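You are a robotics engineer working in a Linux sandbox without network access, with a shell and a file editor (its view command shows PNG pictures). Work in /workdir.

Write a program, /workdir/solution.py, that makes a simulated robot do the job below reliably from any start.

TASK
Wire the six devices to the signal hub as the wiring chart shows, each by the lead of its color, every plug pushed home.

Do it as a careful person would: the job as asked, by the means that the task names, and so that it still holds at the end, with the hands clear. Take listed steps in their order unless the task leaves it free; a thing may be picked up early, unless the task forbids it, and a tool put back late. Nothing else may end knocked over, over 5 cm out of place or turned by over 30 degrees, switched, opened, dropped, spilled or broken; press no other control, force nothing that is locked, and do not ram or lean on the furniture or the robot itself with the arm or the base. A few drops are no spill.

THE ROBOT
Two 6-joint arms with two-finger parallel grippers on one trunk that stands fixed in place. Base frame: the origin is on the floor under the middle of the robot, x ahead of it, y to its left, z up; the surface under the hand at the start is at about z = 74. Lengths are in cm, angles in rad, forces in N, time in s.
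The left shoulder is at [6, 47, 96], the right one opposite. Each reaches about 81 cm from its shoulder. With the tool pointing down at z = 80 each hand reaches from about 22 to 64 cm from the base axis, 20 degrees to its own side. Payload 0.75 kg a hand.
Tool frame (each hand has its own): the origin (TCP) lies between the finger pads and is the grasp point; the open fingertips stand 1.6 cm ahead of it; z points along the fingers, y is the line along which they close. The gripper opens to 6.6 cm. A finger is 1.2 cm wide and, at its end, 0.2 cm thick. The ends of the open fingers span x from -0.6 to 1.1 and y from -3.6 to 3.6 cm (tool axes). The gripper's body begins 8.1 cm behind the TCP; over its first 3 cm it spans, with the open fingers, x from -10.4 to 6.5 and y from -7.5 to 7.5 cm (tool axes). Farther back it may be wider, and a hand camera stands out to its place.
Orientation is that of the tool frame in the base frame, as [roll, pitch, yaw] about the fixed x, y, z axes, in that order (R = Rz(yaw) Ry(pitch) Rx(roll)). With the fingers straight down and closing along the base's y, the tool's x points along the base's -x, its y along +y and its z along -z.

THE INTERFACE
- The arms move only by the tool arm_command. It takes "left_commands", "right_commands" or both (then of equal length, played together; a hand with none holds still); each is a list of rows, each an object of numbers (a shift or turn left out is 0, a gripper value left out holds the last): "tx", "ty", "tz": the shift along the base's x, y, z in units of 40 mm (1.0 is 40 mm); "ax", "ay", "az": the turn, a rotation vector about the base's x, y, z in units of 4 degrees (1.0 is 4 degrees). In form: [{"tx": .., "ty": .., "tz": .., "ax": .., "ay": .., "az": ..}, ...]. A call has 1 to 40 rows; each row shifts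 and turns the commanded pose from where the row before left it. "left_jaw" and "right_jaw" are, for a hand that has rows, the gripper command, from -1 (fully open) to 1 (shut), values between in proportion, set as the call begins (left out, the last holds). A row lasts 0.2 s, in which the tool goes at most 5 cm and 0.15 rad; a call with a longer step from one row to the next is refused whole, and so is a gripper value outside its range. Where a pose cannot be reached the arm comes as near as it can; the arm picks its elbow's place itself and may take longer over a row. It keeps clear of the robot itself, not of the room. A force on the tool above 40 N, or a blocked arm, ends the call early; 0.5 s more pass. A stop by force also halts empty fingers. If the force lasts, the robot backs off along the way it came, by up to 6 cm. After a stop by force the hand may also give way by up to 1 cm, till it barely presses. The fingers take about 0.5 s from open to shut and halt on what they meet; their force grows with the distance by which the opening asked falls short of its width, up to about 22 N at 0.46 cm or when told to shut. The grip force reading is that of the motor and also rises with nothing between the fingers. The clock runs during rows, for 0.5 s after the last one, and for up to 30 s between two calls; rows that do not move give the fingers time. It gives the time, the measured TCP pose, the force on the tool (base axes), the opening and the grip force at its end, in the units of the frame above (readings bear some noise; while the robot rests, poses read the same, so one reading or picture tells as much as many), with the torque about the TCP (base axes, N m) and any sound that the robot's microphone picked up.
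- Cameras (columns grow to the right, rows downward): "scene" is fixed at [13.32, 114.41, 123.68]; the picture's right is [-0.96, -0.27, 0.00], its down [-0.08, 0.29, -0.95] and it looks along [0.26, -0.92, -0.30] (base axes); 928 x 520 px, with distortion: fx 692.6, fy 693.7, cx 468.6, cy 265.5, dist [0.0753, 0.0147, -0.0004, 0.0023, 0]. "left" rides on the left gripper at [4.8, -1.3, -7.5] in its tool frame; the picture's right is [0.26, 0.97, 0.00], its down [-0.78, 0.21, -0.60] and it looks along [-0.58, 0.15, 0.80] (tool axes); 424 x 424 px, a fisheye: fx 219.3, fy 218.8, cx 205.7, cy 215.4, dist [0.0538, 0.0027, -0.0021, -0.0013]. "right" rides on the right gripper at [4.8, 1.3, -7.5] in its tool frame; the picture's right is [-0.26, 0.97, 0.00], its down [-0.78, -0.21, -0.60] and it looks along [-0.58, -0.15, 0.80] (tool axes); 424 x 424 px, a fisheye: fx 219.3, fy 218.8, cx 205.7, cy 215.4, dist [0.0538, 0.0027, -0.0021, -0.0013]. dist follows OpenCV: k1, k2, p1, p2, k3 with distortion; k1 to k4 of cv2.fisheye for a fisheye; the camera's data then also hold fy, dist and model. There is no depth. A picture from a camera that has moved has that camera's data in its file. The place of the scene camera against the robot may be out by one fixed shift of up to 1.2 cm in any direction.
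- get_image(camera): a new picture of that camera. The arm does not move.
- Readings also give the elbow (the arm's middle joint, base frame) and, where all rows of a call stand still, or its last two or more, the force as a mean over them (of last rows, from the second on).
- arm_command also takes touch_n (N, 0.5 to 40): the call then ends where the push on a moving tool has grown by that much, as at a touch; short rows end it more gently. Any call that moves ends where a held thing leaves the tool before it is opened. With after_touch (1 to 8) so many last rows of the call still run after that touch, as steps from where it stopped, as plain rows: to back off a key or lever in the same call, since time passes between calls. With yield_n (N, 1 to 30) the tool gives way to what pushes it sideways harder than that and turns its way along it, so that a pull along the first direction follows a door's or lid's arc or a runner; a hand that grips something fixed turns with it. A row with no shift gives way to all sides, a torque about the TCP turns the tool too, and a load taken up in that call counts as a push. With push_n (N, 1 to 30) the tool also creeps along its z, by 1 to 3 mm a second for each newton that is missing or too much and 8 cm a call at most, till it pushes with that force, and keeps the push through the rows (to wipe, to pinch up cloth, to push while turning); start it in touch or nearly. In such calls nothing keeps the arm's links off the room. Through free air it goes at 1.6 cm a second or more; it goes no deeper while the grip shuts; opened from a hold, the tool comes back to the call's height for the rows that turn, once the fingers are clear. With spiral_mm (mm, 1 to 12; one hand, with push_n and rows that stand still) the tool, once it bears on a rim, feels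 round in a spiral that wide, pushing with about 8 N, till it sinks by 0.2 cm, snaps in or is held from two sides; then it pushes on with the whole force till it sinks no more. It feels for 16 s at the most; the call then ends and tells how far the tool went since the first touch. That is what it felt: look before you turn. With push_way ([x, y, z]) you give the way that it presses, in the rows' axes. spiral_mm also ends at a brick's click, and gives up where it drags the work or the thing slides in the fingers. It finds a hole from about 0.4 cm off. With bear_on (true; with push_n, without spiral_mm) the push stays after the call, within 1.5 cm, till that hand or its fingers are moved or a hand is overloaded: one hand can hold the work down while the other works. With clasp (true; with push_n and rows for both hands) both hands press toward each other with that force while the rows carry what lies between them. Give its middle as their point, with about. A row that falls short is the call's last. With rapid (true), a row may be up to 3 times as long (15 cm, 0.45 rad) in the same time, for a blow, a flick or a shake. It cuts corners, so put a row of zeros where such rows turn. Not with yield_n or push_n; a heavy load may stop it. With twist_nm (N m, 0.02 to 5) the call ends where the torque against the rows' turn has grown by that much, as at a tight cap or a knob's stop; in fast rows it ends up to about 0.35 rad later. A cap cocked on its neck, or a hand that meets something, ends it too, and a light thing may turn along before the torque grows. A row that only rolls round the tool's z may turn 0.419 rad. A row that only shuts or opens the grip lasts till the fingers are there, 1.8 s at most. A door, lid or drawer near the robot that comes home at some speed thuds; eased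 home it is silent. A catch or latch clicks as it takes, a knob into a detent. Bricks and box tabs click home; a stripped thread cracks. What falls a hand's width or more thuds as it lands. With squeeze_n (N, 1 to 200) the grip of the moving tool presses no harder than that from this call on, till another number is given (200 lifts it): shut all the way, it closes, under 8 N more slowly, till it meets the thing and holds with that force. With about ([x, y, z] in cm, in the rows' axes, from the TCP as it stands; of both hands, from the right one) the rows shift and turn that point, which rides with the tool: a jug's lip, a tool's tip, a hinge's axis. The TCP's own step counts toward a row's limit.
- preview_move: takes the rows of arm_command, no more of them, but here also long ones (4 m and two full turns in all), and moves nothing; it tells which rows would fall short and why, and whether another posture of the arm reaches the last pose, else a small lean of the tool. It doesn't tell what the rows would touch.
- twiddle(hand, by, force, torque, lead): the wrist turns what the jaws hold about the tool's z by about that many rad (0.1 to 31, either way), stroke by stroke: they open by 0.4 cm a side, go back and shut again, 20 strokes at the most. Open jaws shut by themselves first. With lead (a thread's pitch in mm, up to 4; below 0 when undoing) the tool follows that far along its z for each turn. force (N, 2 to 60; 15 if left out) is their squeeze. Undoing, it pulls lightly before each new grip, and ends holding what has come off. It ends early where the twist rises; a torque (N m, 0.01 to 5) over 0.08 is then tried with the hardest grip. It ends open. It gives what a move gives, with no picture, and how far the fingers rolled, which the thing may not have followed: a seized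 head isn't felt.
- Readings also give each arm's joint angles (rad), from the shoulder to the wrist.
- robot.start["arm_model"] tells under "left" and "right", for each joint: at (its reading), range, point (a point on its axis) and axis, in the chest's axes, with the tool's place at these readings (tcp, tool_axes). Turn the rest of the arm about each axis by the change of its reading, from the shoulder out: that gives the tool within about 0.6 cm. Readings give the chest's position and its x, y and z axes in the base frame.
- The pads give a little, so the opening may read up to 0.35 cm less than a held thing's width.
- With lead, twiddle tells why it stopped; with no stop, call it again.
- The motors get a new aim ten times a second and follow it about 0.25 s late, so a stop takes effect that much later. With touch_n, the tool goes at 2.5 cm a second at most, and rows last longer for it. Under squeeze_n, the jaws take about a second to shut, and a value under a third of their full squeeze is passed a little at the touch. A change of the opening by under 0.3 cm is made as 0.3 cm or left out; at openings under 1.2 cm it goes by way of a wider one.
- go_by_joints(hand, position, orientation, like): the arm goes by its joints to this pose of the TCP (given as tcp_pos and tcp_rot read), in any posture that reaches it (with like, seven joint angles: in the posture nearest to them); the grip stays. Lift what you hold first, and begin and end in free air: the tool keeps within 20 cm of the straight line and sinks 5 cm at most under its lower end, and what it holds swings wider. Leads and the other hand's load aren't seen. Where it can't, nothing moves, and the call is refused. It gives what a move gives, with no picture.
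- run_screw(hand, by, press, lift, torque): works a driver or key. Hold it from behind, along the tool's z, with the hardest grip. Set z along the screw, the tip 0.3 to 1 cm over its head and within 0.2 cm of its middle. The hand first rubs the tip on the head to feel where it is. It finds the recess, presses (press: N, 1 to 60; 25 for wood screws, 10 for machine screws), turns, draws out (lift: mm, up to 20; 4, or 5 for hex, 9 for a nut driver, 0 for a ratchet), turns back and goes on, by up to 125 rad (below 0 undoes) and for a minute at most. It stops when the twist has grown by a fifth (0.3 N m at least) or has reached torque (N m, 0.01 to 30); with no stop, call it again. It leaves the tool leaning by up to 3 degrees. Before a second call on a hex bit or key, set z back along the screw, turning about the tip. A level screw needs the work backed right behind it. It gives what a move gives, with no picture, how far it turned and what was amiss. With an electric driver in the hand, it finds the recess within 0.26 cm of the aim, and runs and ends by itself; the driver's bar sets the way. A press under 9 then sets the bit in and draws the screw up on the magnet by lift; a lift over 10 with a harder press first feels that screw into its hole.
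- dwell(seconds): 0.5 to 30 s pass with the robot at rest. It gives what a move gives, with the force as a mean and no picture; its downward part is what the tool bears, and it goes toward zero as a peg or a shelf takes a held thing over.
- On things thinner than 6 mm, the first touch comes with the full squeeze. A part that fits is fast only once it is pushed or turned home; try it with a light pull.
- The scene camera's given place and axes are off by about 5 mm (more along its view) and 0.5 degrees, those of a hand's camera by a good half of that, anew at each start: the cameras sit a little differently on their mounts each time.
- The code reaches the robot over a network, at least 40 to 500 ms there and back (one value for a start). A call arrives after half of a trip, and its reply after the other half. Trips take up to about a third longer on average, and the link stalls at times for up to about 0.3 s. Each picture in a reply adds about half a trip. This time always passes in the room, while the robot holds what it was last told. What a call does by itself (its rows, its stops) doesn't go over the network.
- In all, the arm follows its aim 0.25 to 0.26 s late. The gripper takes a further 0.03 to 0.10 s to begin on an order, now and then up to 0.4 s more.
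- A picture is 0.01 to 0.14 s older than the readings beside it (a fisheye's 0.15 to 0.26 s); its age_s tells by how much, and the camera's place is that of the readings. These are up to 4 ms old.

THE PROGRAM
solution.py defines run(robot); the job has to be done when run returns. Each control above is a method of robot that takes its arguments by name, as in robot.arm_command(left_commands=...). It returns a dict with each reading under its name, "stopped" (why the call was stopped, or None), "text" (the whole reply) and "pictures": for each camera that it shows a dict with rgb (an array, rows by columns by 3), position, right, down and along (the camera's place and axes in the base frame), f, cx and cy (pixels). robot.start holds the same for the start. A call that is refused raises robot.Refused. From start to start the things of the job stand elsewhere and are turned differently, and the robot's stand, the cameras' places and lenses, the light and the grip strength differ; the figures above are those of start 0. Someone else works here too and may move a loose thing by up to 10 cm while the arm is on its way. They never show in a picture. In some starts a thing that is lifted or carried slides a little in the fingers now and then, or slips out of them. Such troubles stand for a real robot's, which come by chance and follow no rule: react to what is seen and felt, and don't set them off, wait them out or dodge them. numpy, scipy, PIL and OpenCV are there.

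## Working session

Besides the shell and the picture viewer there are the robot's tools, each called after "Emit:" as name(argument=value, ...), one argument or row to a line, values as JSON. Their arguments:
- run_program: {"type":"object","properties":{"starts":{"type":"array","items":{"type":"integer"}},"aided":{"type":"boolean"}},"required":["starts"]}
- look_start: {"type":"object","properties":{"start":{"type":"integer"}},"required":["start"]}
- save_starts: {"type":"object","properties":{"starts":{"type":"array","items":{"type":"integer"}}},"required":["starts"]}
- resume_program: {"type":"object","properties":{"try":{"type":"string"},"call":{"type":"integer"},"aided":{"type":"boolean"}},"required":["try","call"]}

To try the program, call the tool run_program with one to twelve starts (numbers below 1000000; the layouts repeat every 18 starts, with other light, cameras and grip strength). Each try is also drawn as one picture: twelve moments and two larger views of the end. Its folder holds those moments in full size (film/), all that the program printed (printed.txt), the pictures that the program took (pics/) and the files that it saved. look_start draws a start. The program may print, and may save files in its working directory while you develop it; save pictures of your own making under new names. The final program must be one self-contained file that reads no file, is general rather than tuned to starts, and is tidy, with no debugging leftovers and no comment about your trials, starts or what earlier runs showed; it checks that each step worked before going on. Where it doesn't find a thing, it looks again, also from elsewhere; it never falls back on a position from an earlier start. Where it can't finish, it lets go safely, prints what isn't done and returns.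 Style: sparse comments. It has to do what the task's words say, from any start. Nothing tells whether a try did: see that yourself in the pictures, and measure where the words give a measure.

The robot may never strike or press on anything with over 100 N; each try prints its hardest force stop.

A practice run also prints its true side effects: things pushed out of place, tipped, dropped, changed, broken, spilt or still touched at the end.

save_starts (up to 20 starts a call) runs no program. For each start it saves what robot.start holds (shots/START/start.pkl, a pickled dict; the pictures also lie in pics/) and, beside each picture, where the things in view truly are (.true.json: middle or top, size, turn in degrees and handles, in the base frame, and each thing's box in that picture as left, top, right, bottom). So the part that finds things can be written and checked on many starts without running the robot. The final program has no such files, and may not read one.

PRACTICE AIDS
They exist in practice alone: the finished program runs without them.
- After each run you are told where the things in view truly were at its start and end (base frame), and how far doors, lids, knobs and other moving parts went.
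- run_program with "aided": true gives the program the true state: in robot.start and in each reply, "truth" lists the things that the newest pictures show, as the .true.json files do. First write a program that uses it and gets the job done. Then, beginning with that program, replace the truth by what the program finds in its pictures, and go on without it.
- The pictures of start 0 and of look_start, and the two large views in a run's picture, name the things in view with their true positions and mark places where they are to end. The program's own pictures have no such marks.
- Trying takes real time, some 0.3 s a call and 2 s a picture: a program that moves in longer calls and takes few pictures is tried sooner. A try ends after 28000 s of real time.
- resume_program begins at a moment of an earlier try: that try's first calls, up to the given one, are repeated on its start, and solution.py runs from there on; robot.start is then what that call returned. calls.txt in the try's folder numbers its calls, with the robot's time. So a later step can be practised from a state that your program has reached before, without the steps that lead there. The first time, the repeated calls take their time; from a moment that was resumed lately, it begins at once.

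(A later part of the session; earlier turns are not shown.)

View /workdir/tmp/sc0.png

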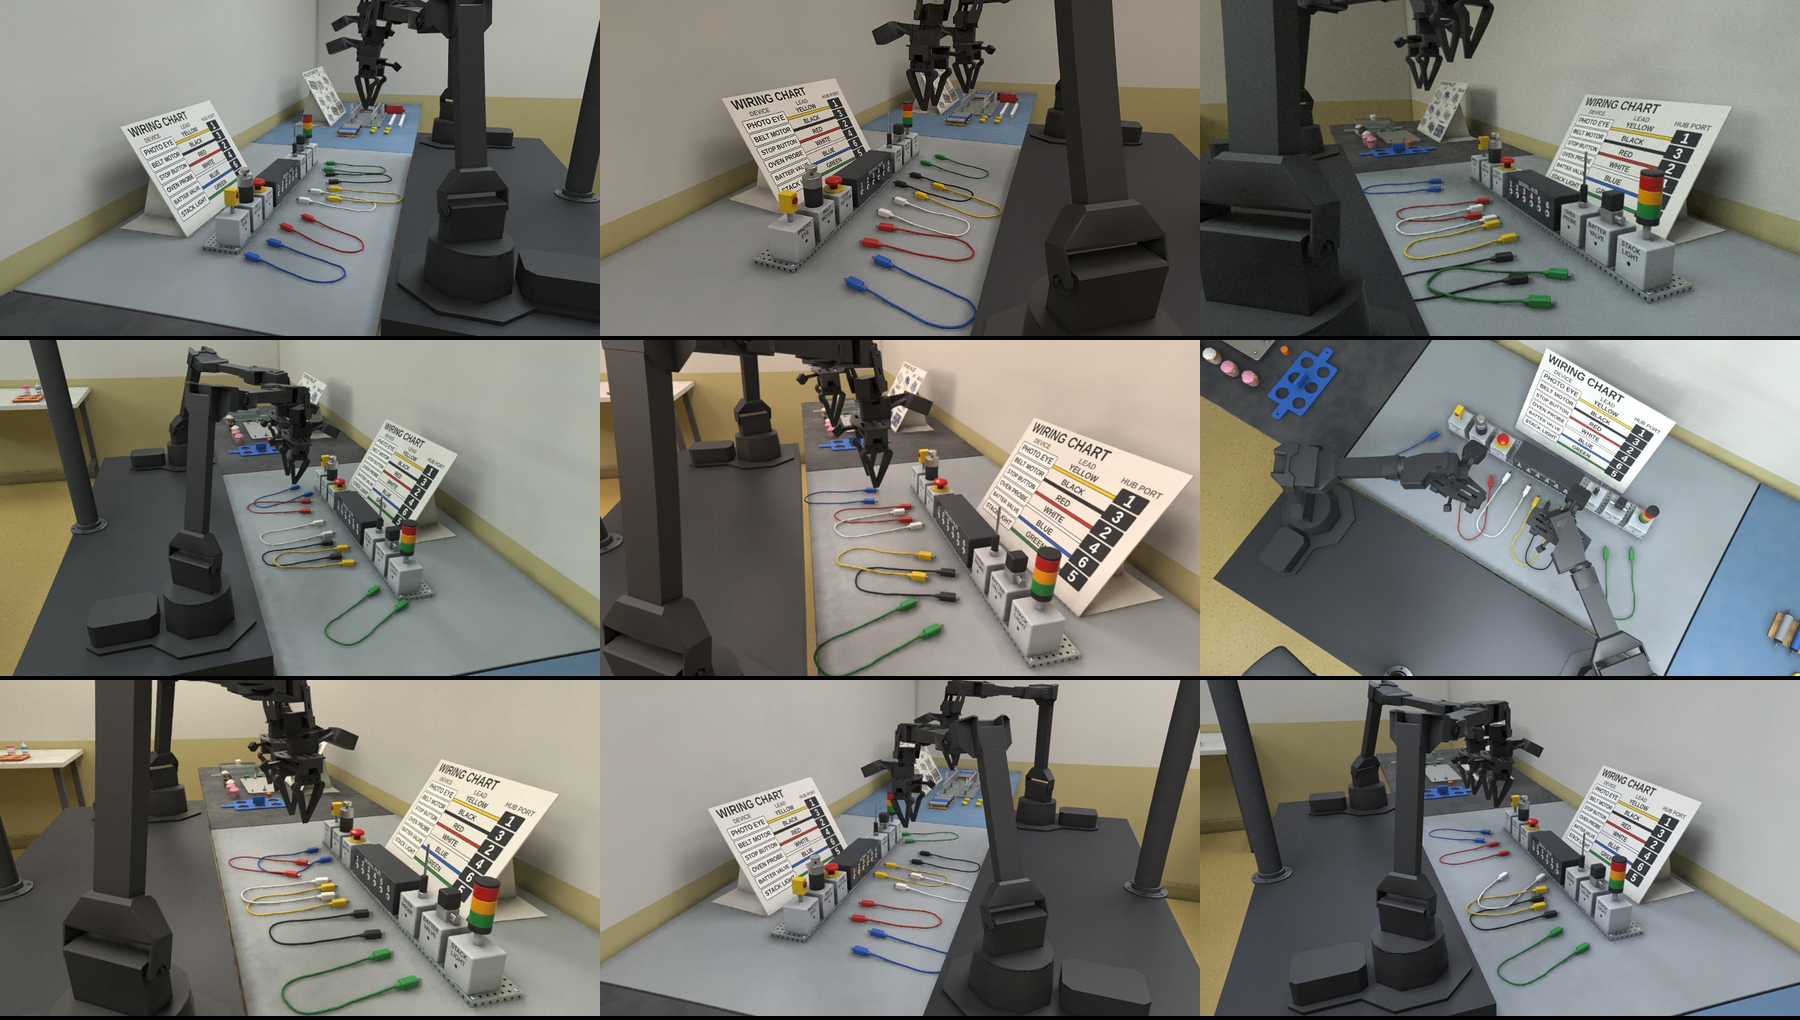

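View /workdir/tmp/sc1.png

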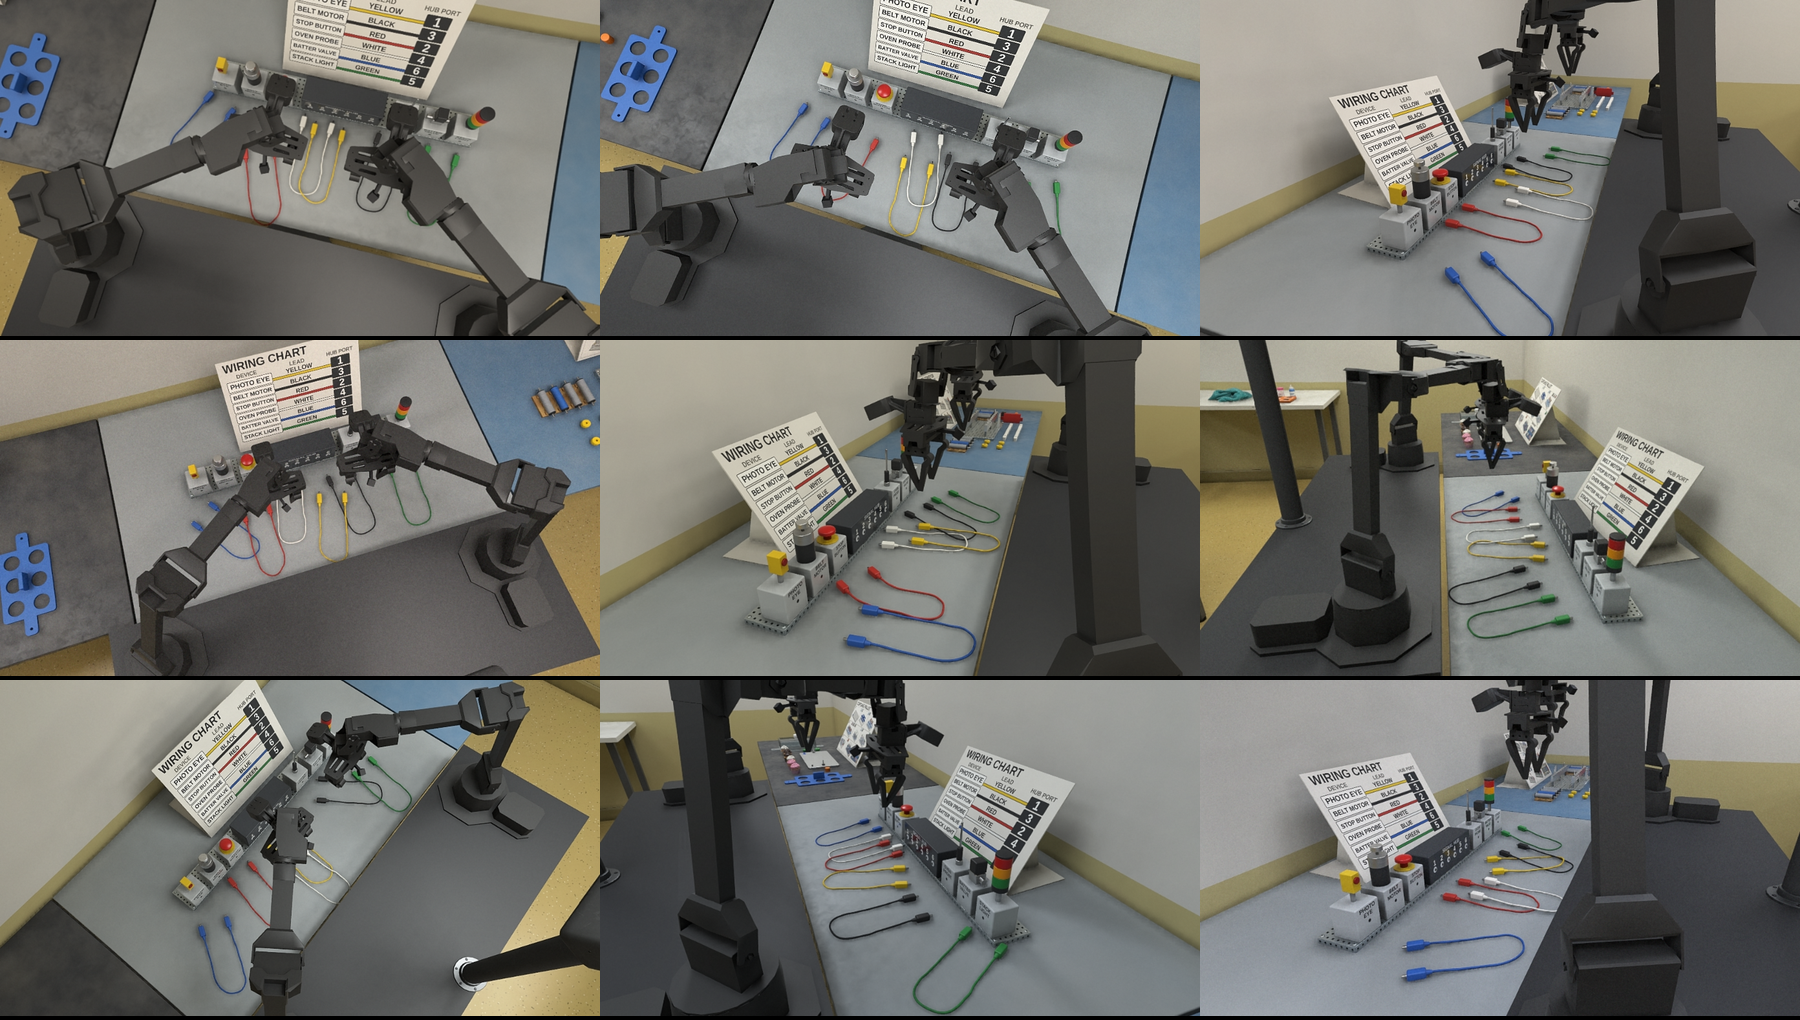

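View /workdir/tmp/z0.png

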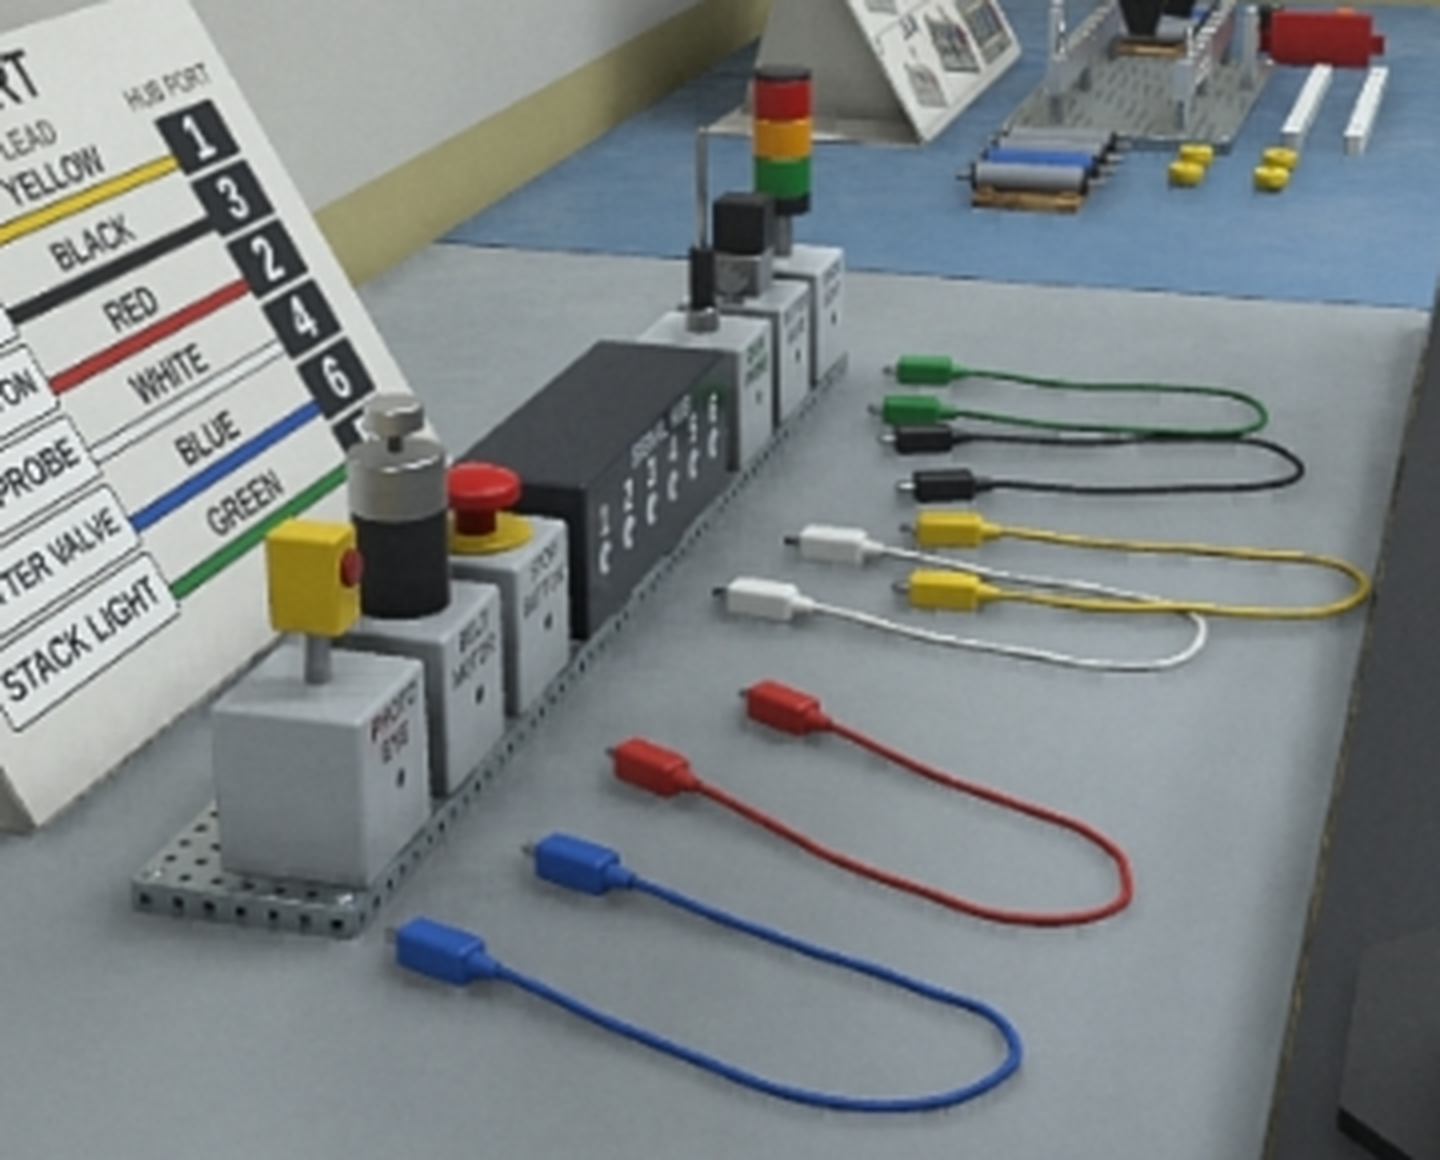

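View /workdir/tmp/h0.png

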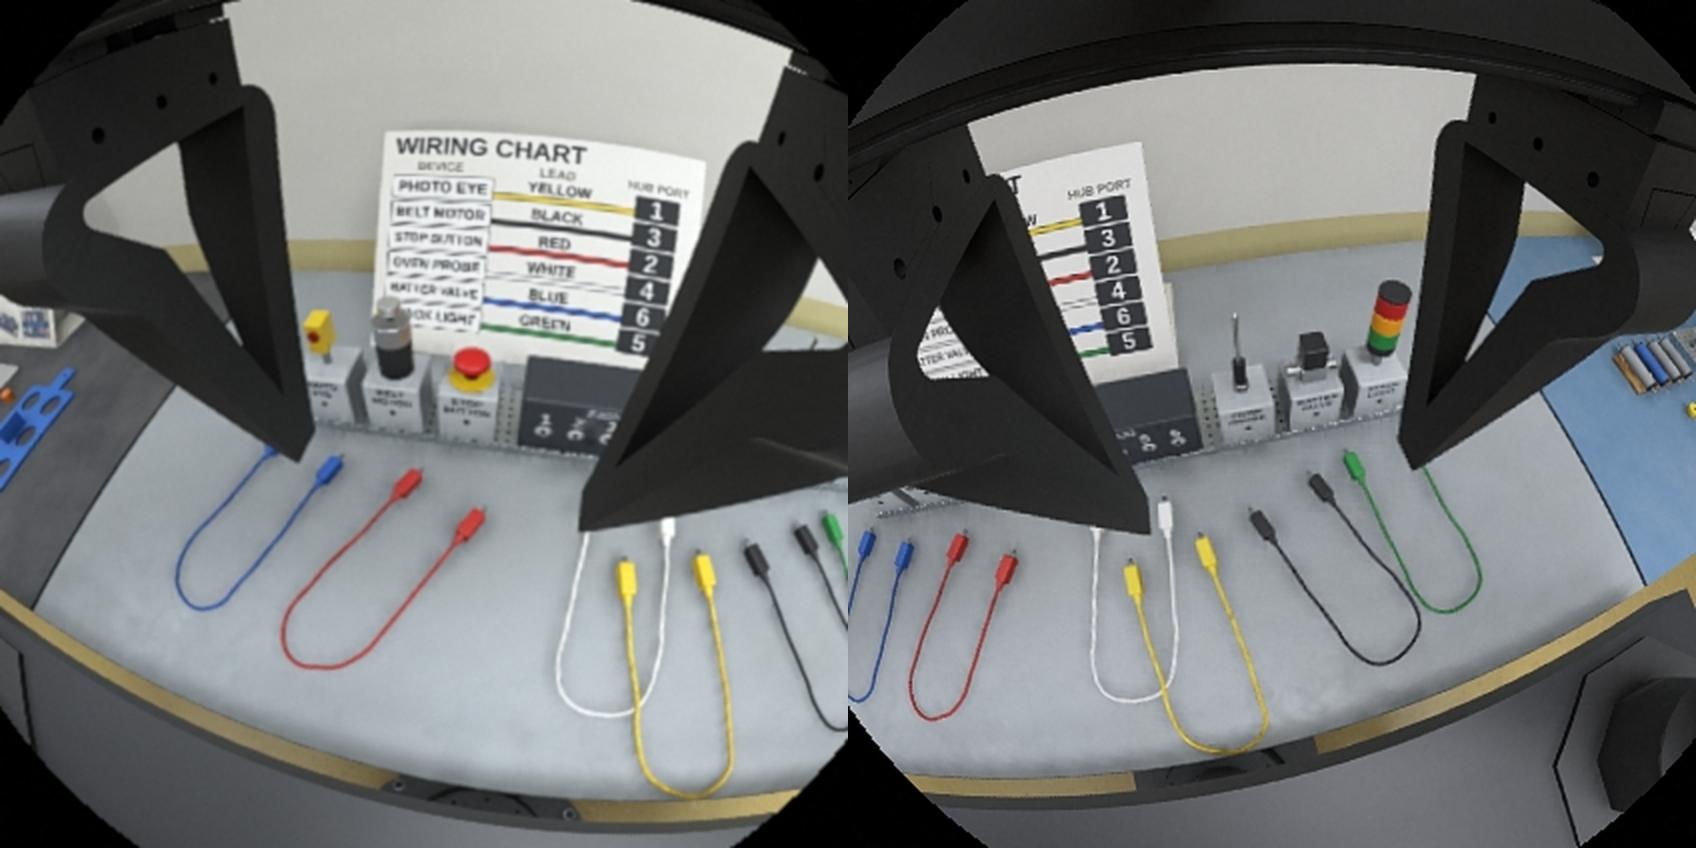

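```bash
cd /workdir; python3 - <<'E'
import json,glob
for s in range(18):
    T={}
    for f in glob.glob(f'shots/{s}/pics/*.true.json'):
        for t in json.load(open(f))['things']:
            T[(t['name'],tuple(t['centre']))]=t
    print(s,' | '.join(f"{k[0][:3]} {k[1][0]:.0f},{k[1][1]:.0f},{k[1][2]:.1f},{t['yaw']+90:.0f}" if 'plug' in k[0] else k[0] for k,t in sorted(T.items(),key=lambda a:-a[0][1][1]) if 'lead' not in k[0]))
E
cat > solution.py <<'E'
import numpy as np, os, sys, time
from scipy.spatial.transform import Rotation as Rot

def pose(r,h):
    return np.array(r[h+'_tcp_pos']), Rot.from_euler('xyz', r[h+'_tcp_rot'])
def tool(yaw,tilt):
    return Rot.from_euler('z',yaw,degrees=True)*Rot.from_euler('y',-tilt,degrees=True)*Rot.from_matrix(np.diag([-1.,1,-1]))
def rows(p0,R0,p1,R1,step=3.0,n=None):
    d=p1-p0; w=(R1*R0.inv()).as_rotvec()
    n=n or int(max(1,np.ceil(np.linalg.norm(d)/step),np.ceil(np.linalg.norm(w)/0.12)))
    a=np.degrees(w)/4/n; t=d/4/n
    return [dict(tx=t[0],ty=t[1],tz=t[2],ax=a[0],ay=a[1],az=a[2])]*n
def run(robot):
    print(os.getcwd(), os.listdir('.'), os.path.exists('/workdir/shots'), sys.version)
    print([a for a in dir(robot) if not a.startswith('__')])
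    r=robot.start
    print(r.get('truth'))
    h='left'
    for p,yaw,tilt in [((36,10,92),0,0),((40,10,88),0,20),((44,5,84),0,30),((44,18,84),0,30),((44,28,84),0,30),((40,28,92),0,30)]:
        p0,R0=pose(r,h)
        R1=tool(yaw,tilt)
        t=time.time()
        r=robot.arm_command(left_commands=rows(p0,R0,np.array(p,float),R1))
        print('target',p,R1.as_euler('xyz').round(3),time.time()-t, list(r['pictures']))
        print(r['text'])
        r2=robot.get_image(camera='left')
        print(r2['text'],list(r2['pictures']))
        r=robot.arm_command(left_commands=[{}])
        print(r['left_tcp_pos'],r['left_tcp_rot'],r['time'])
    print(r.get('truth'))
E
```

```text
0 blu 48,34,74.7,-18 | blu 46,26,74.7,-18 | red 46,18,74.7,-27 | red 42,10,74.7,-27 | whi 46,-2,74.7,-7 | yel 38,-5,74.7,4 | whi 45,-9,74.7,-2 | yel 40,-13,74.7,9 | bla 42,-20,74.7,20 | bla 44,-27,74.7,20
1 blu 40,32,74.7,-13 | blu 38,25,74.7,-13 | red 43,20,74.7,4 | red 42,12,74.7,6 | whi 45,6,74.7,-13 | whi 44,-1,74.7,-16 | yel 40,-6,74.7,-19 | bla 48,-12,74.7,-13 | yel 38,-14,74.8,-20 | bla 46,-19,74.7,-13
2 blu 41,33,74.7,-19 | blu 39,26,74.7,-19 | red 47,10,74.7,-19 | whi 44,6,74.7,0 | red 41,2,74.7,-13 | whi 44,-2,74.7,0 | yel 43,-5,74.7,0 | yel 43,-13,74.7,0 | bla 38,-20,74.7,-10 | bla 37,-28,74.7,-13
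3 blu 45,33,74.7,19 | blu 48,26,74.7,19 | red 45,20,74.8,-13 | red 43,12,74.7,-17 | whi 45,3,74.7,4 | whi 46,-5,74.7,4 | bla 44,-10,74.7,-2 | yel 47,-14,74.7,-5 | bla 44,-18,74.7,-3 | yel 46,-22,74.7,-8
4 blu 39,32,74.7,-13 | blu 37,25,74.7,-13 | red 47,18,74.7,-13 | whi 44,16,74.7,-2 | red 45,11,74.7,-13 | whi 47,7,74.7,2 | yel 45,-7,74.7,-28 | yel 41,-14,74.7,-26 | bla 48,-15,74.7,-25 | bla 45,-22,74.7,-22
5 blu 48,35,74.7,-29 | blu 44,28,74.7,-29 | red 40,19,74.7,29 | red 44,10,74.7,24 | whi 48,7,74.7,-3 | whi 47,-1,74.7,3 | yel 46,-6,74.7,4 | bla 46,-10,74.7,7 | yel 46,-14,74.7,4 | bla 47,-18,74.7,7
6 blu 47,26,74.7,10 | blu 48,18,74.7,10 | red 42,18,74.7,-35 | red 37,12,74.7,-35 | whi 43,6,74.7,-7 | yel 44,2,74.7,0 | whi 42,-2,74.7,-7 | yel 44,-6,74.7,0 | bla 47,-12,74.7,-7 | bla 46,-20,74.7,-7
7 blu 38,33,74.7,-7 | blu 38,25,74.7,-7 | red 44,20,74.7,5 | red 45,12,74.7,5 | whi 40,-1,74.7,-10 | yel 48,-6,74.7,-5 | whi 38,-9,74.8,-8 | yel 48,-14,74.7,-5 | bla 41,-20,74.7,-5 | bla 40,-28,74.7,-5
8 blu 45,31,74.7,-34 | blu 40,24,74.7,-34 | red 44,19,74.7,5 | red 44,11,74.7,5 | whi 39,-4,74.7,34 | whi 49,-8,74.7,34 | yel 46,-15,74.8,-5 | bla 44,-19,74.7,-1 | yel 42,-22,74.7,1 | bla 44,-27,74.7,1
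9 blu 50,33,74.7,-25 | blu 46,26,74.7,-25 | red 36,19,74.7,20 | red 39,12,74.7,20 | whi 49,6,74.7,-1 | yel 47,2,74.7,-1 | whi 48,-2,74.7,-5 | yel 47,-6,74.7,-1 | bla 49,-16,74.7,-7 | bla 48,-24,74.7,-7
10 blu 46,35,74.7,-14 | blu 44,27,74.7,-14 | red 43,20,74.7,-9 | red 42,12,74.7,-9 | yel 39,2,74.7,5 | whi 48,1,74.7,13 | yel 40,-6,74.7,5 | whi 50,-6,74.7,13 | bla 44,-10,74.7,3 | bla 45,-18,74.7,2
11 blu 41,34,74.7,-32 | blu 36,27,74.7,-32 | red 49,18,74.7,-1 | red 49,10,74.7,-1 | whi 40,4,74.7,-3 | whi 39,-4,74.7,-3 | yel 47,-6,74.7,-1 | yel 47,-14,74.7,-2 | bla 49,-19,74.7,-15 | bla 47,-26,74.7,-15
12 blu 43,33,74.7,36 | blu 47,27,74.7,36 | red 41,18,74.7,0 | red 42,10,74.7,-2 | whi 49,6,74.7,-14 | yel 40,-6,74.7,-16 | bla 45,-11,74.7,5 | yel 38,-14,74.8,-16 | bla 46,-19,74.7,5 | gre 43,-31,74.7,-3
13 blu 39,30,74.7,8 | blu 40,22,74.7,8 | red 49,18,74.7,-30 | red 45,11,74.7,-30 | whi 46,-1,74.7,13 | yel 40,-5,74.7,8 | whi 49,-9,74.7,12 | yel 41,-13,74.8,9 | bla 47,-19,74.7,-25 | bla 44,-26,74.7,-27
14 blu 39,34,74.7,36 | blu 44,28,74.7,36 | red 42,20,74.8,-4 | red 41,12,74.7,-5 | whi 46,6,74.7,4 | whi 44,-1,74.8,7 | yel 46,-6,74.7,-17 | yel 44,-13,74.7,-16 | bla 38,-18,74.7,16 | bla 40,-26,74.7,16
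15 blu 46,36,74.7,-31 | blu 42,29,74.7,-31 | red 49,19,74.7,-12 | red 47,11,74.7,-12 | whi 38,5,74.7,1 | yel 46,3,74.7,-2 | whi 38,-3,74.7,1 | yel 46,-5,74.7,-2 | bla 44,-20,74.7,34 | bla 48,-27,74.7,33
16 blu 46,28,74.7,15 | blu 48,21,74.7,15 | whi 49,14,74.7,5 | red 47,10,74.7,8 | whi 49,6,74.7,5 | red 48,2,74.7,8 | yel 45,-6,74.7,-18 | yel 43,-13,74.7,-18 | bla 42,-20,74.7,-1 | bla 42,-28,74.7,-1
17 blu 38,34,74.7,35 | blu 42,28,74.7,35 | red 45,10,74.7,1 | whi 40,6,74.7,-2 | red 46,2,74.7,1 | whi 40,-2,74.7,-1 | yel 40,-8,74.7,29 | yel 45,-14,74.7,32 | bla 43,-20,74.8,-18 | bla 40,-27,74.8,-18
```

Emit:
run_program(
  starts=[0],
  aided=true,
)

```text
start 0: the program ran to its end; ended at 21 s after 18 calls; force stops 0; side effects: none; picture: runs/003_start0/film.png
truly, at the start (base frame, cm): yellow lead middle [27.2, -10.6, 74.4]; yellow plug middle [38.4, -4.9, 74.7], turned -86.0 degrees; yellow plug middle [39.9, -13.1, 74.7], turned -81.0 degrees; black lead middle [31.7, -27.6, 74.3]; black plug middle [41.6, -19.6, 74.7], turned -70.0 degrees; black plug middle [44.4, -27.1, 74.7], turned -70.0 degrees; red lead middle [33.2, 19.4, 74.3]; red plug middle [45.7, 17.6, 74.7], turned -117.0 degrees; red plug middle [42.1, 10.4, 74.7], turned -117.0 degrees; white lead middle [33.8, -3.9, 74.3]; white plug middle [46.4, -1.5, 74.7], turned -97.0 degrees; white plug middle [45.0, -9.4, 74.7], turned -92.0 degrees; blue lead middle [35.6, 33.9, 74.3]; blue plug middle [48.3, 34.1, 74.7], turned -108.0 degrees; blue plug middle [45.8, 26.4, 74.7], turned -108.0 degrees; green lead middle [34.6, -37.2, 74.3]
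truly, at the end (base frame, cm): yellow lead middle [27.2, -10.6, 74.4]; yellow plug middle [38.4, -4.9, 74.7], turned -86.0 degrees; yellow plug middle [39.9, -13.1, 74.7], turned -81.0 degrees; black lead middle [31.7, -27.6, 74.3]; black plug middle [41.6, -19.6, 74.7], turned -70.0 degrees; black plug middle [44.4, -27.1, 74.7], turned -70.0 degrees; red lead middle [33.2, 19.4, 74.3]; red plug middle [45.7, 17.6, 74.7], turned -117.0 degrees; red plug middle [42.1, 10.4, 74.7], turned -117.0 degrees; white lead middle [33.8, -3.9, 74.3]; white plug middle [46.4, -1.5, 74.7], turned -97.0 degrees; white plug middle [45.0, -9.4, 74.7], turned -92.0 degrees; blue lead middle [35.6, 33.9, 74.3]; blue plug middle [48.3, 34.1, 74.7], turned -108.0 degrees; blue plug middle [45.8, 26.4, 74.7], turned -108.0 degrees; green lead middle [34.6, -37.2, 74.3]
: [4.014, -1.92]
chest position: [0.02, -0.01, 96.02]
chest axes: [[1.0, 0.0, 0.0], [0.0, 1.0, 0.0], [0.0, 0.0, 1.0]]
taken ['left']
[40.31, 28.16, 92.27] [-3.138, 0.524, -3.138] 20.3
[{'name': 'yellow lead', 'centre': [27.2, -10.6, 74.4], 'corners': [[37.6, -13.4, 74.7], [36.0, -5.0, 74.7], [20.7, -8.2, 74.4], [20.8, -14.7, 74.2]], 'top_z': 74.7}, {'name': 'yellow plug', 'centre': [38.4, -4.9, 74.7], 'size': [1.5, 1.5, 5.2], 'yaw': -86.0, 'tilt': 90, 'foot_top_z': [74.0, 75.5]}, {'name': 'yellow plug', 'centre': [39.9, -13.1, 74.7], 'size': [1.5, 1.5, 5.2], 'yaw': -81.0, 'tilt': 90, 'foot_top_z': [74.0, 75.5]}, {'name': 'black lead', 'centre': [31.7, -27.6, 74.3], 'corners': [[42.2, -27.9, 74.7], [39.4, -20.4, 74.7], [24.2, -27.2, 74.2], [26.7, -32.8, 74.2]], 'top_z': 74.7}, {'name': 'black plug', 'centre': [41.6, -19.6, 74.7], 'size': [1.5, 1.5, 5.2], 'yaw': -70.0, 'tilt': 90, 'foot_top_z': [74.0, 75.5]}, {'name': 'black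 plug', 'centre': [44.4, -27.1, 74.7], 'size': [1.5, 1.5, 5.2], 'yaw': -70.0, 'tilt': 90, 'foot_top_z': [74.0, 75.5]}, {'name': 'red lead', 'centre': [33.2, 19.4, 74.3], 'corners': [[43.6, 18.6, 74.7], [27.9, 24.9, 74.2], [26.2, 19.7, 74.2], [40.0, 11.5, 74.7]], 'top_z': 74.7}, {'name': 'red plug', 'centre': [45.7, 17.6, 74.7], 'size': [1.5, 1.5, 5.2], 'yaw': -117.0, 'tilt': 90, 'foot_top_z': [74.0, 75.5]}, {'name': 'red plug', 'centre': [42.1, 10.4, 74.7], 'size': [1.5, 1.5, 5.2], 'yaw': -117.0, 'tilt': 90, 'foot_top_z': [74.0, 75.5]}, {'name': 'white lead', 'centre': [33.8, -3.9, 74.3], 'corners': [[44.0, -1.2, 74.7], [27.4, 0.1, 74.2], [26.8, -6.0, 74.2], [42.6, -9.3, 74.7]], 'top_z': 74.7}, {'name': 'white plug', 'centre': [46.4, -1.5, 74.7], 'size': [1.5, 1.5, 5.2], 'yaw': -97.0, 'tilt': 90, 'foot_top_z': [74.0, 75.5]}, {'name': 'white plug', 'centre': [45.0, -9.4, 74.7], 'size': [1.5, 1.5, 5.2], 'yaw': -92.0, 'tilt': 90, 'foot_top_z': [74.0, 75.5]}, {'name': 'blue lead', 'centre': [35.6, 33.9, 74.3], 'corners': [[46.0, 34.8, 74.7], [29.7, 38.2, 74.2], [27.9, 33.2, 74.2], [43.6, 27.2, 74.7]], 'top_z': 74.7}, {'name': 'blue plug', 'centre': [48.3, 34.1, 74.7], 'size': [1.5, 1.5, 5.2], 'yaw': -108.0, 'tilt': 90, 'foot_top_z': [74.0, 75.5]}, {'name': 'blue plug', 'centre': [45.8, 26.4, 74.7], 'size': [1.5, 1.5, 5.2], 'yaw': -108.0, 'tilt': 90, 'foot_top_z': [74.0, 75.5]}, {'name': 'green lead', 'centre': [34.6, -37.2, 74.3], 'corners': [[44.7, -40.0, 74.7], [43.8, -32.0, 74.7], [27.4, -35.1, 74.2], [28.5, -41.1, 74.2]], 'top_z': 74.7}]
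```

```bash
cd /workdir; ls -R runs/003_start0; cat runs/003_start0/calls.txt | cut -c1-200; cut -c1-400 runs/003_start0/printed.txt | head -150
```

```text
runs/003_start0:
calls.txt
film
film.png
pics
printed.txt
solution.py

runs/003_start0/film:
00_0s.png
01_0s.png
02_5s.png
03_5s.png
04_5s.png
05_12s.png
06_12s.png
07_17s.png
08_17s.png
09_17s.png
10_21s.png
11_21s.png

runs/003_start0/pics:
000_left.json
000_left.png
000_right.json
000_right.png
000_scene.json
000_scene.png
002_left.json
002_left.png
006_left.json
006_left.png
009_left.json
009_left.png
013_left.json
013_left.png
016_left.json
016_left.png
020_left.json
020_left.png
1 1.9 s arm_command
2 2.3 s get_image
3 3.6 s arm_command
4 5.2 s arm_command
5 5.6 s get_image
6 6.9 s arm_command
7 8.3 s arm_command
8 8.8 s get_image
9 10.1 s arm_command
10 12.0 s arm_command
11 12.4 s get_image
12 13.8 s arm_command
13 15.5 s arm_command
14 15.8 s get_image
15 17.2 s arm_command
16 18.6 s arm_command
17 19.0 s get_image
18 20.3 s arm_command
/workdir/runs/003_start0 ['.link', 'solution.py', 'printed.txt', 'pics'] True 3.13.15 (main, Aug  5 2026, 12:25:43) [GCC 15.3.0]
['Refused', '_answer', '_n', 'start']
[{'name': 'yellow lead', 'centre': [27.2, -10.6, 74.4], 'corners': [[37.6, -13.4, 74.7], [36.0, -5.0, 74.7], [20.7, -8.2, 74.4], [20.8, -14.7, 74.2]], 'top_z': 74.7}, {'name': 'yellow plug', 'centre': [38.4, -4.9, 74.7], 'size': [1.5, 1.5, 5.2], 'yaw': -86.0, 'tilt': 90, 'foot_top_z': [74.0, 75.5]}, {'name': 'yellow plug', 'centre': [39.9, -13.1, 74.7], 'size': [1.5, 1.5, 5.2], 'yaw': -81.0, 'tilt
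target (36, 10, 92) [3.142 0.    3.142] 1.4468917846679688 []
time: 1.9
left_tcp_pos: [35.89, 10.08, 92.51]
left_tcp_rot: [-3.131, 0.007, -3.14]
left_force: [-0.3, -1.2, 3.4]
left_wrist_torque: [0.03, 0.05, 0.08]
left_opening: 6.59
left_gripper_force: 0.0
left_joint angles: [0.89, 0.447, 0.0, 1.393, 0.002, 1.29, 0.89]
left_elbow: [17.59, 32.69, 120.49]
right_tcp_pos: [30.58, -17.87, 112.28]
right_tcp_rot: [-3.124, -0.012, -3.138]
right_force: [0.9, -0.4, -0.3]
right_wrist_torque: [0.06, 0.03, 0.02]
right_opening: 6.59
right_gripper_force: 0.1
right_joint angles: [0.871, 0.115, 0.0, 1.215, -0.002, 1.833, 0.866]
right_elbow: [12.0, -39.79, 125.1]
left joints allow a turn about the tool's z of: [3.84, -2.094]
chest position: [0.02, -0.01, 96.02]
chest axes: [[1.0, 0.0, 0.0], [0.0, 1.0, 0.0], [0.0, 0.0, 1.0]]
taken ['left']
[35.89, 10.09, 92.44] [-3.131, 0.007, -3.14] 3.6
target (40, 10, 88) [3.142 0.349 3.142] 0.7741425037384033 []
time: 5.2
left_tcp_pos: [40.09, 10.24, 87.96]
left_tcp_rot: [-3.14, 0.337, 3.138]
left_force: [2.1, -0.8, 3.2]
left_wrist_torque: [0.03, 0.07, -0.07]
left_opening: 6.59
left_gripper_force: 0.1
left_joint angles: [0.929, 0.471, 0.0, 1.553, -0.332, 0.935, 1.098]
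left_elbow: [17.39, 31.8, 119.96]
right_tcp_pos: [30.57, -17.86, 112.28]
right_tcp_rot: [-3.124, -0.012, -3.138]
right_force: [-0.5, 0.0, 0.1]
right_wrist_torque: [0.07, -0.02, 0.06]
right_opening: 6.59
right_gripper_force: 0.0
right_joint angles: [0.871, 0.115, 0.0, 1.215, -0.002, 1.833, 0.866]
right_elbow: [12.0, -39.79, 125.1]
left joints allow a turn about the tool's z of: [4.189, -1.92]
chest position: [0.02, -0.01, 96.02]
chest axes: [[1.0, 0.0, 0.0], [0.0, 1.0, 0.0], [0.0, 0.0, 1.0]]
taken ['left']
[40.12, 10.26, 87.91] [3.14, 0.338, 3.136] 6.9
target (44, 5, 84) [3.142 0.524 3.142] 1.0985612869262695 []
time: 8.3
left_tcp_pos: [43.61, 5.41, 83.48]
left_tcp_rot: [3.129, 0.513, 3.135]
left_force: [-5.0, 7.7, 2.9]
left_wrist_torque: [0.09, 0.07, 0.0]
left_opening: 6.59
left_gripper_force: 0.0
left_joint angles: [0.983, 0.696, 0.0, 1.372, -0.574, 0.866, 1.312]
left_elbow: [19.21, 27.19, 115.19]
right_tcp_pos: [30.56, -17.86, 112.28]
right_tcp_rot: [-3.124, -0.012, -3.138]
right_force: [0.6, -0.1, -0.5]
right_wrist_torque: [0.07, -0.02, 0.06]
right_opening: 6.59
right_gripper_force: 0.2
right_joint angles: [0.871, 0.115, 0.0, 1.215, -0.002, 1.833, 0.866]
right_elbow: [12.0, -39.79, 125.1]
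left joints allow a turn about the tool's z of: [4.363, -1.745]
chest position: [0.02, -0.01, 96.02]
chest axes: [[1.0, 0.0, 0.0], [0.0, 1.0, 0.0], [0.0, 0.0, 1.0]]
taken ['left']
[43.79, 5.34, 83.49] [3.129, 0.52, 3.134] 10.1
target (44, 18, 84) [3.142 0.524 3.142] 1.8245124816894531 []
time: 12.0
left_tcp_pos: [43.89, 17.54, 83.46]
left_tcp_rot: [3.136, 0.518, 3.137]
left_force: [5.4, -6.3, -3.5]
left_wrist_torque: [0.04, 0.04, 0.02]
left_opening: 6.59
left_gripper_force: 0.0
left_joint angles: [0.812, 0.44, 0.0, 1.852, -0.698, 0.597, 1.344]
left_elbow: [18.5, 33.82, 120.61]
right_tcp_pos: [30.56, -17.86, 112.28]
right_tcp_rot: [-3.124, -0.012, -3.138]
right_force: [1.2, -1.4, -0.1]
right_wrist_torque: [0.07, 0.04, 0.07]
right_opening: 6.59
right_gripper_force: 0.0
right_joint angles: [0.871, 0.115, 0.0, 1.215, -0.002, 1.833, 0.866]
right_elbow: [12.0, -39.79, 125.1]
left joints allow a turn about the tool's z of: [4.363, -1.571]
chest position: [0.02, -0.01, 96.02]
chest axes: [[1.0, 0.0, 0.0], [0.0, 1.0, 0.0], [0.0, 0.0, 1.0]]
taken ['left']
[43.8, 17.59, 83.48] [3.136, 0.519, 3.135] 13.8
target (44, 28, 84) [3.142 0.524 3.142] 0.944530725479126 []
time: 15.5
left_tcp_pos: [44.06, 27.82, 84.5]
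left_tcp_rot: [-3.129, 0.527, -3.123]
left_force: [5.3, -5.0, -3.8]
left_wrist_torque: [-0.01, 0.06, 0.19]
left_opening: 6.59
left_gripper_force: 0.1
left_joint angles: [0.599, 0.253, 0.0, 2.129, -0.764, 0.417, 1.269]
left_elbow: [17.0, 39.49, 123.51]
right_tcp_pos: [30.55, -17.86, 112.27]
right_tcp_rot: [-3.124, -0.012, -3.138]
right_force: [-0.3, -0.8, 0.8]
right_wrist_torque: [0.04, 0.0, 0.04]
right_opening: 6.59
right_gripper_force: 0.0
right_joint angles: [0.873, 0.117, 0.0, 1.215, -0.002, 1.833, 0.867]
right_elbow: [12.0, -39.79, 125.1]
left joints allow a turn about the tool's z of: [4.189, -1.745]
chest position: [0.02, -0.01, 96.02]
chest axes: [[1.0, 0.0, 0.0], [0.0, 1.0, 0.0], [0.0, 0.0, 1.0]]
taken ['left']
[44.01, 27.82, 84.47] [-3.13, 0.527, -3.126] 17.2
target (40, 28, 92) [3.142 0.524 3.142] 1.6635363101959229 []
time: 18.6
left_tcp_pos: [40.36, 28.12, 92.26]
left_tcp_rot: [-3.138, 0.525, -3.14]
left_force: [5.3, -4.3, -2.6]
left_wrist_torque: [-0.05, -0.04, 0.05]
left_opening: 6.59
left_gripper_force: 0.0
left_joint angles: [0.658, -0.007, 0.0, 2.161, -0.543, 0.63, 1.044]
left_elbow: [10.48, 43.5, 126.01]
right_tcp_pos: [30.55, -17.86, 112.27]
right_tcp_rot: [-3.124, -0.012, -3.138]
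right_force: [-0.5, -0.9, 0.0]
right_wrist_torque: [0.04, 0.0, 0.03]
right_opening: 6.59
right_gripper_force: 0.1
right_joint angles: [0.873, 0.117, 0.0, 1.215, -0.002, 1.833, 0.867]
right_elbow: [12.0, -39.79, 125.1]
left joints allow a turn about the tool's z of: [4.014, -1.92]
chest position: [0.02, -0.01, 96.02]
chest axes: [[1.0, 0.0, 0.0], [0.0, 1.0, 0.0], [0.0, 0.0, 1.0]]
taken ['left']
[40.31, 28.16, 92.27] [-3.138, 0.524, -3.138] 20.3
[{'name': 'yellow lead', 'centre': [27.2, -10.6, 74.4], 'corners': [[37.6, -13.4, 74.7], [36.0, -5.0, 74.7], [20.7, -8.2, 74.4], [20.8, -14.7, 74.2]], 'top_z': 74.7}, {'name': 'yellow plug', 'centre': [38.4, -4.9, 74.7], 'size': [1.5, 1.5, 5.2], 'yaw': -86.0, 'tilt': 90, 'foot_top_z': [74.0, 75.5]}, {'name': 'yellow plug', 'centre': [39.9, -13.1, 74.7], 'size': [1.5, 1.5, 5.2], 'yaw': -81.0, 'tilt
```

View /workdir/runs/003_start0/film.png

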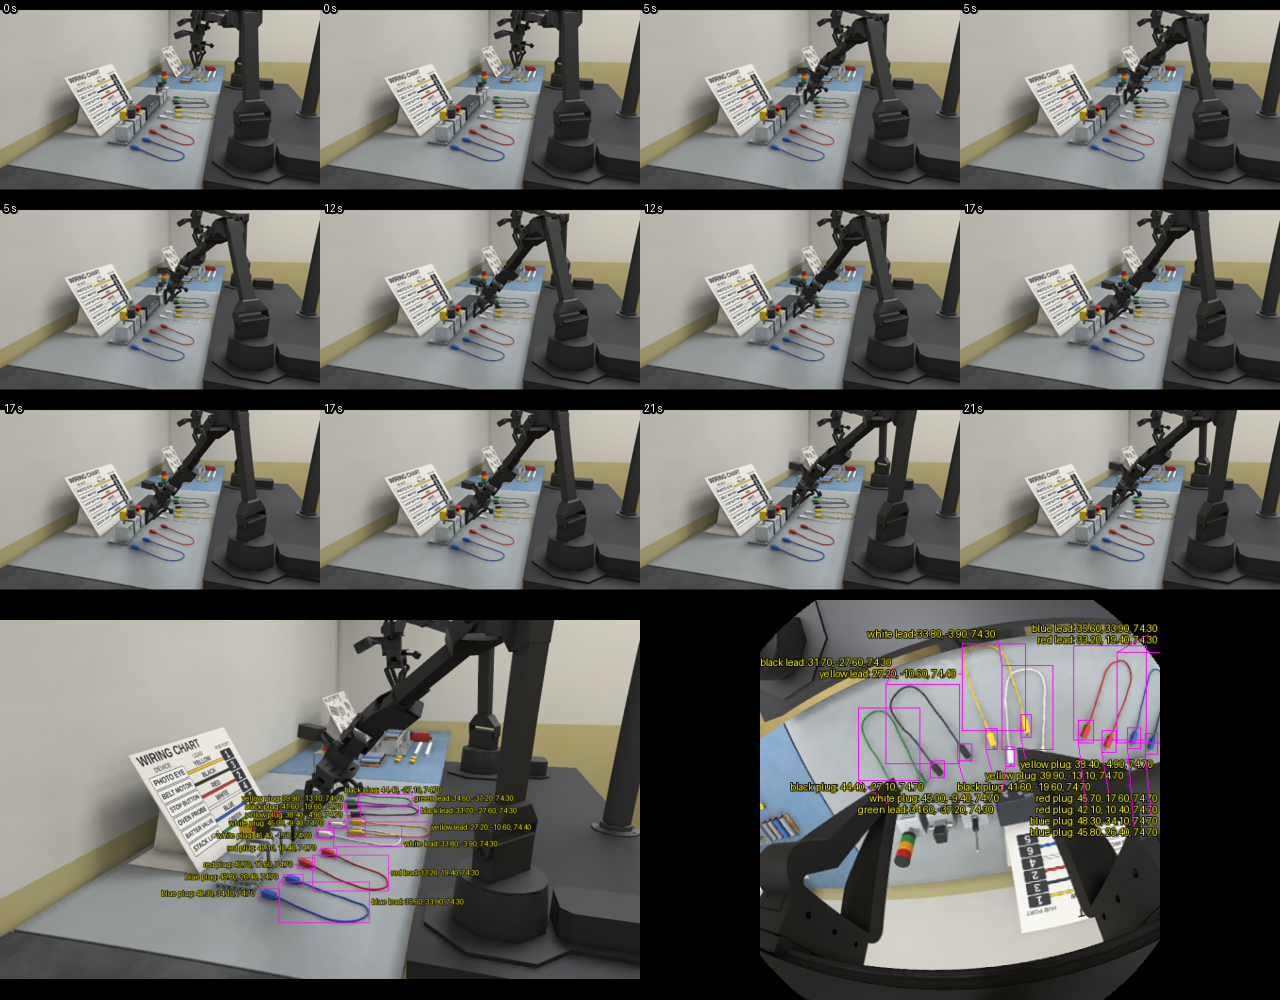

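```bash
cd /workdir; cat > mont.py <<'E'
import sys,glob
from PIL import Image, ImageDraw
def mont(files,out,cols=3,size=636,rot=True,crop=None):
    rows=(len(files)+cols-1)//cols
    W=None
    for i,f in enumerate(files):
        im=Image.open(f).convert('RGB')
        if rot and im.size==(424,424): im=im.rotate(180)
        if crop: im=im.crop(crop)
        h=int(size*im.size[1]/im.size[0])
        im=im.resize((size,h),Image.LANCZOS)
        if W is None: W=Image.new('RGB',(cols*size,rows*h)); H=h
        ImageDraw.Draw(im).text((4,4),f.split('/')[-1],fill=(255,0,255))
        W.paste(im,((i%cols)*size,(i//cols)*H))
    W.save(out)
if __name__=='__main__':
    import argparse
    a=argparse.ArgumentParser(); a.add_argument('files',nargs='+'); a.add_argument('-o',default='tmp/m.png'); a.add_argument('-c',type=int,default=3); a.add_argument('-s',type=int,default=636); a.add_argument('--crop')
    a=a.parse_args()
    mont(a.files,a.o,a.c,a.s,crop=tuple(map(int,a.crop.split(','))) if a.crop else None)
E
python3 mont.py runs/003_start0/pics/0{02,06,09,13,16,20}_left.png
```

```text
(no output)
```

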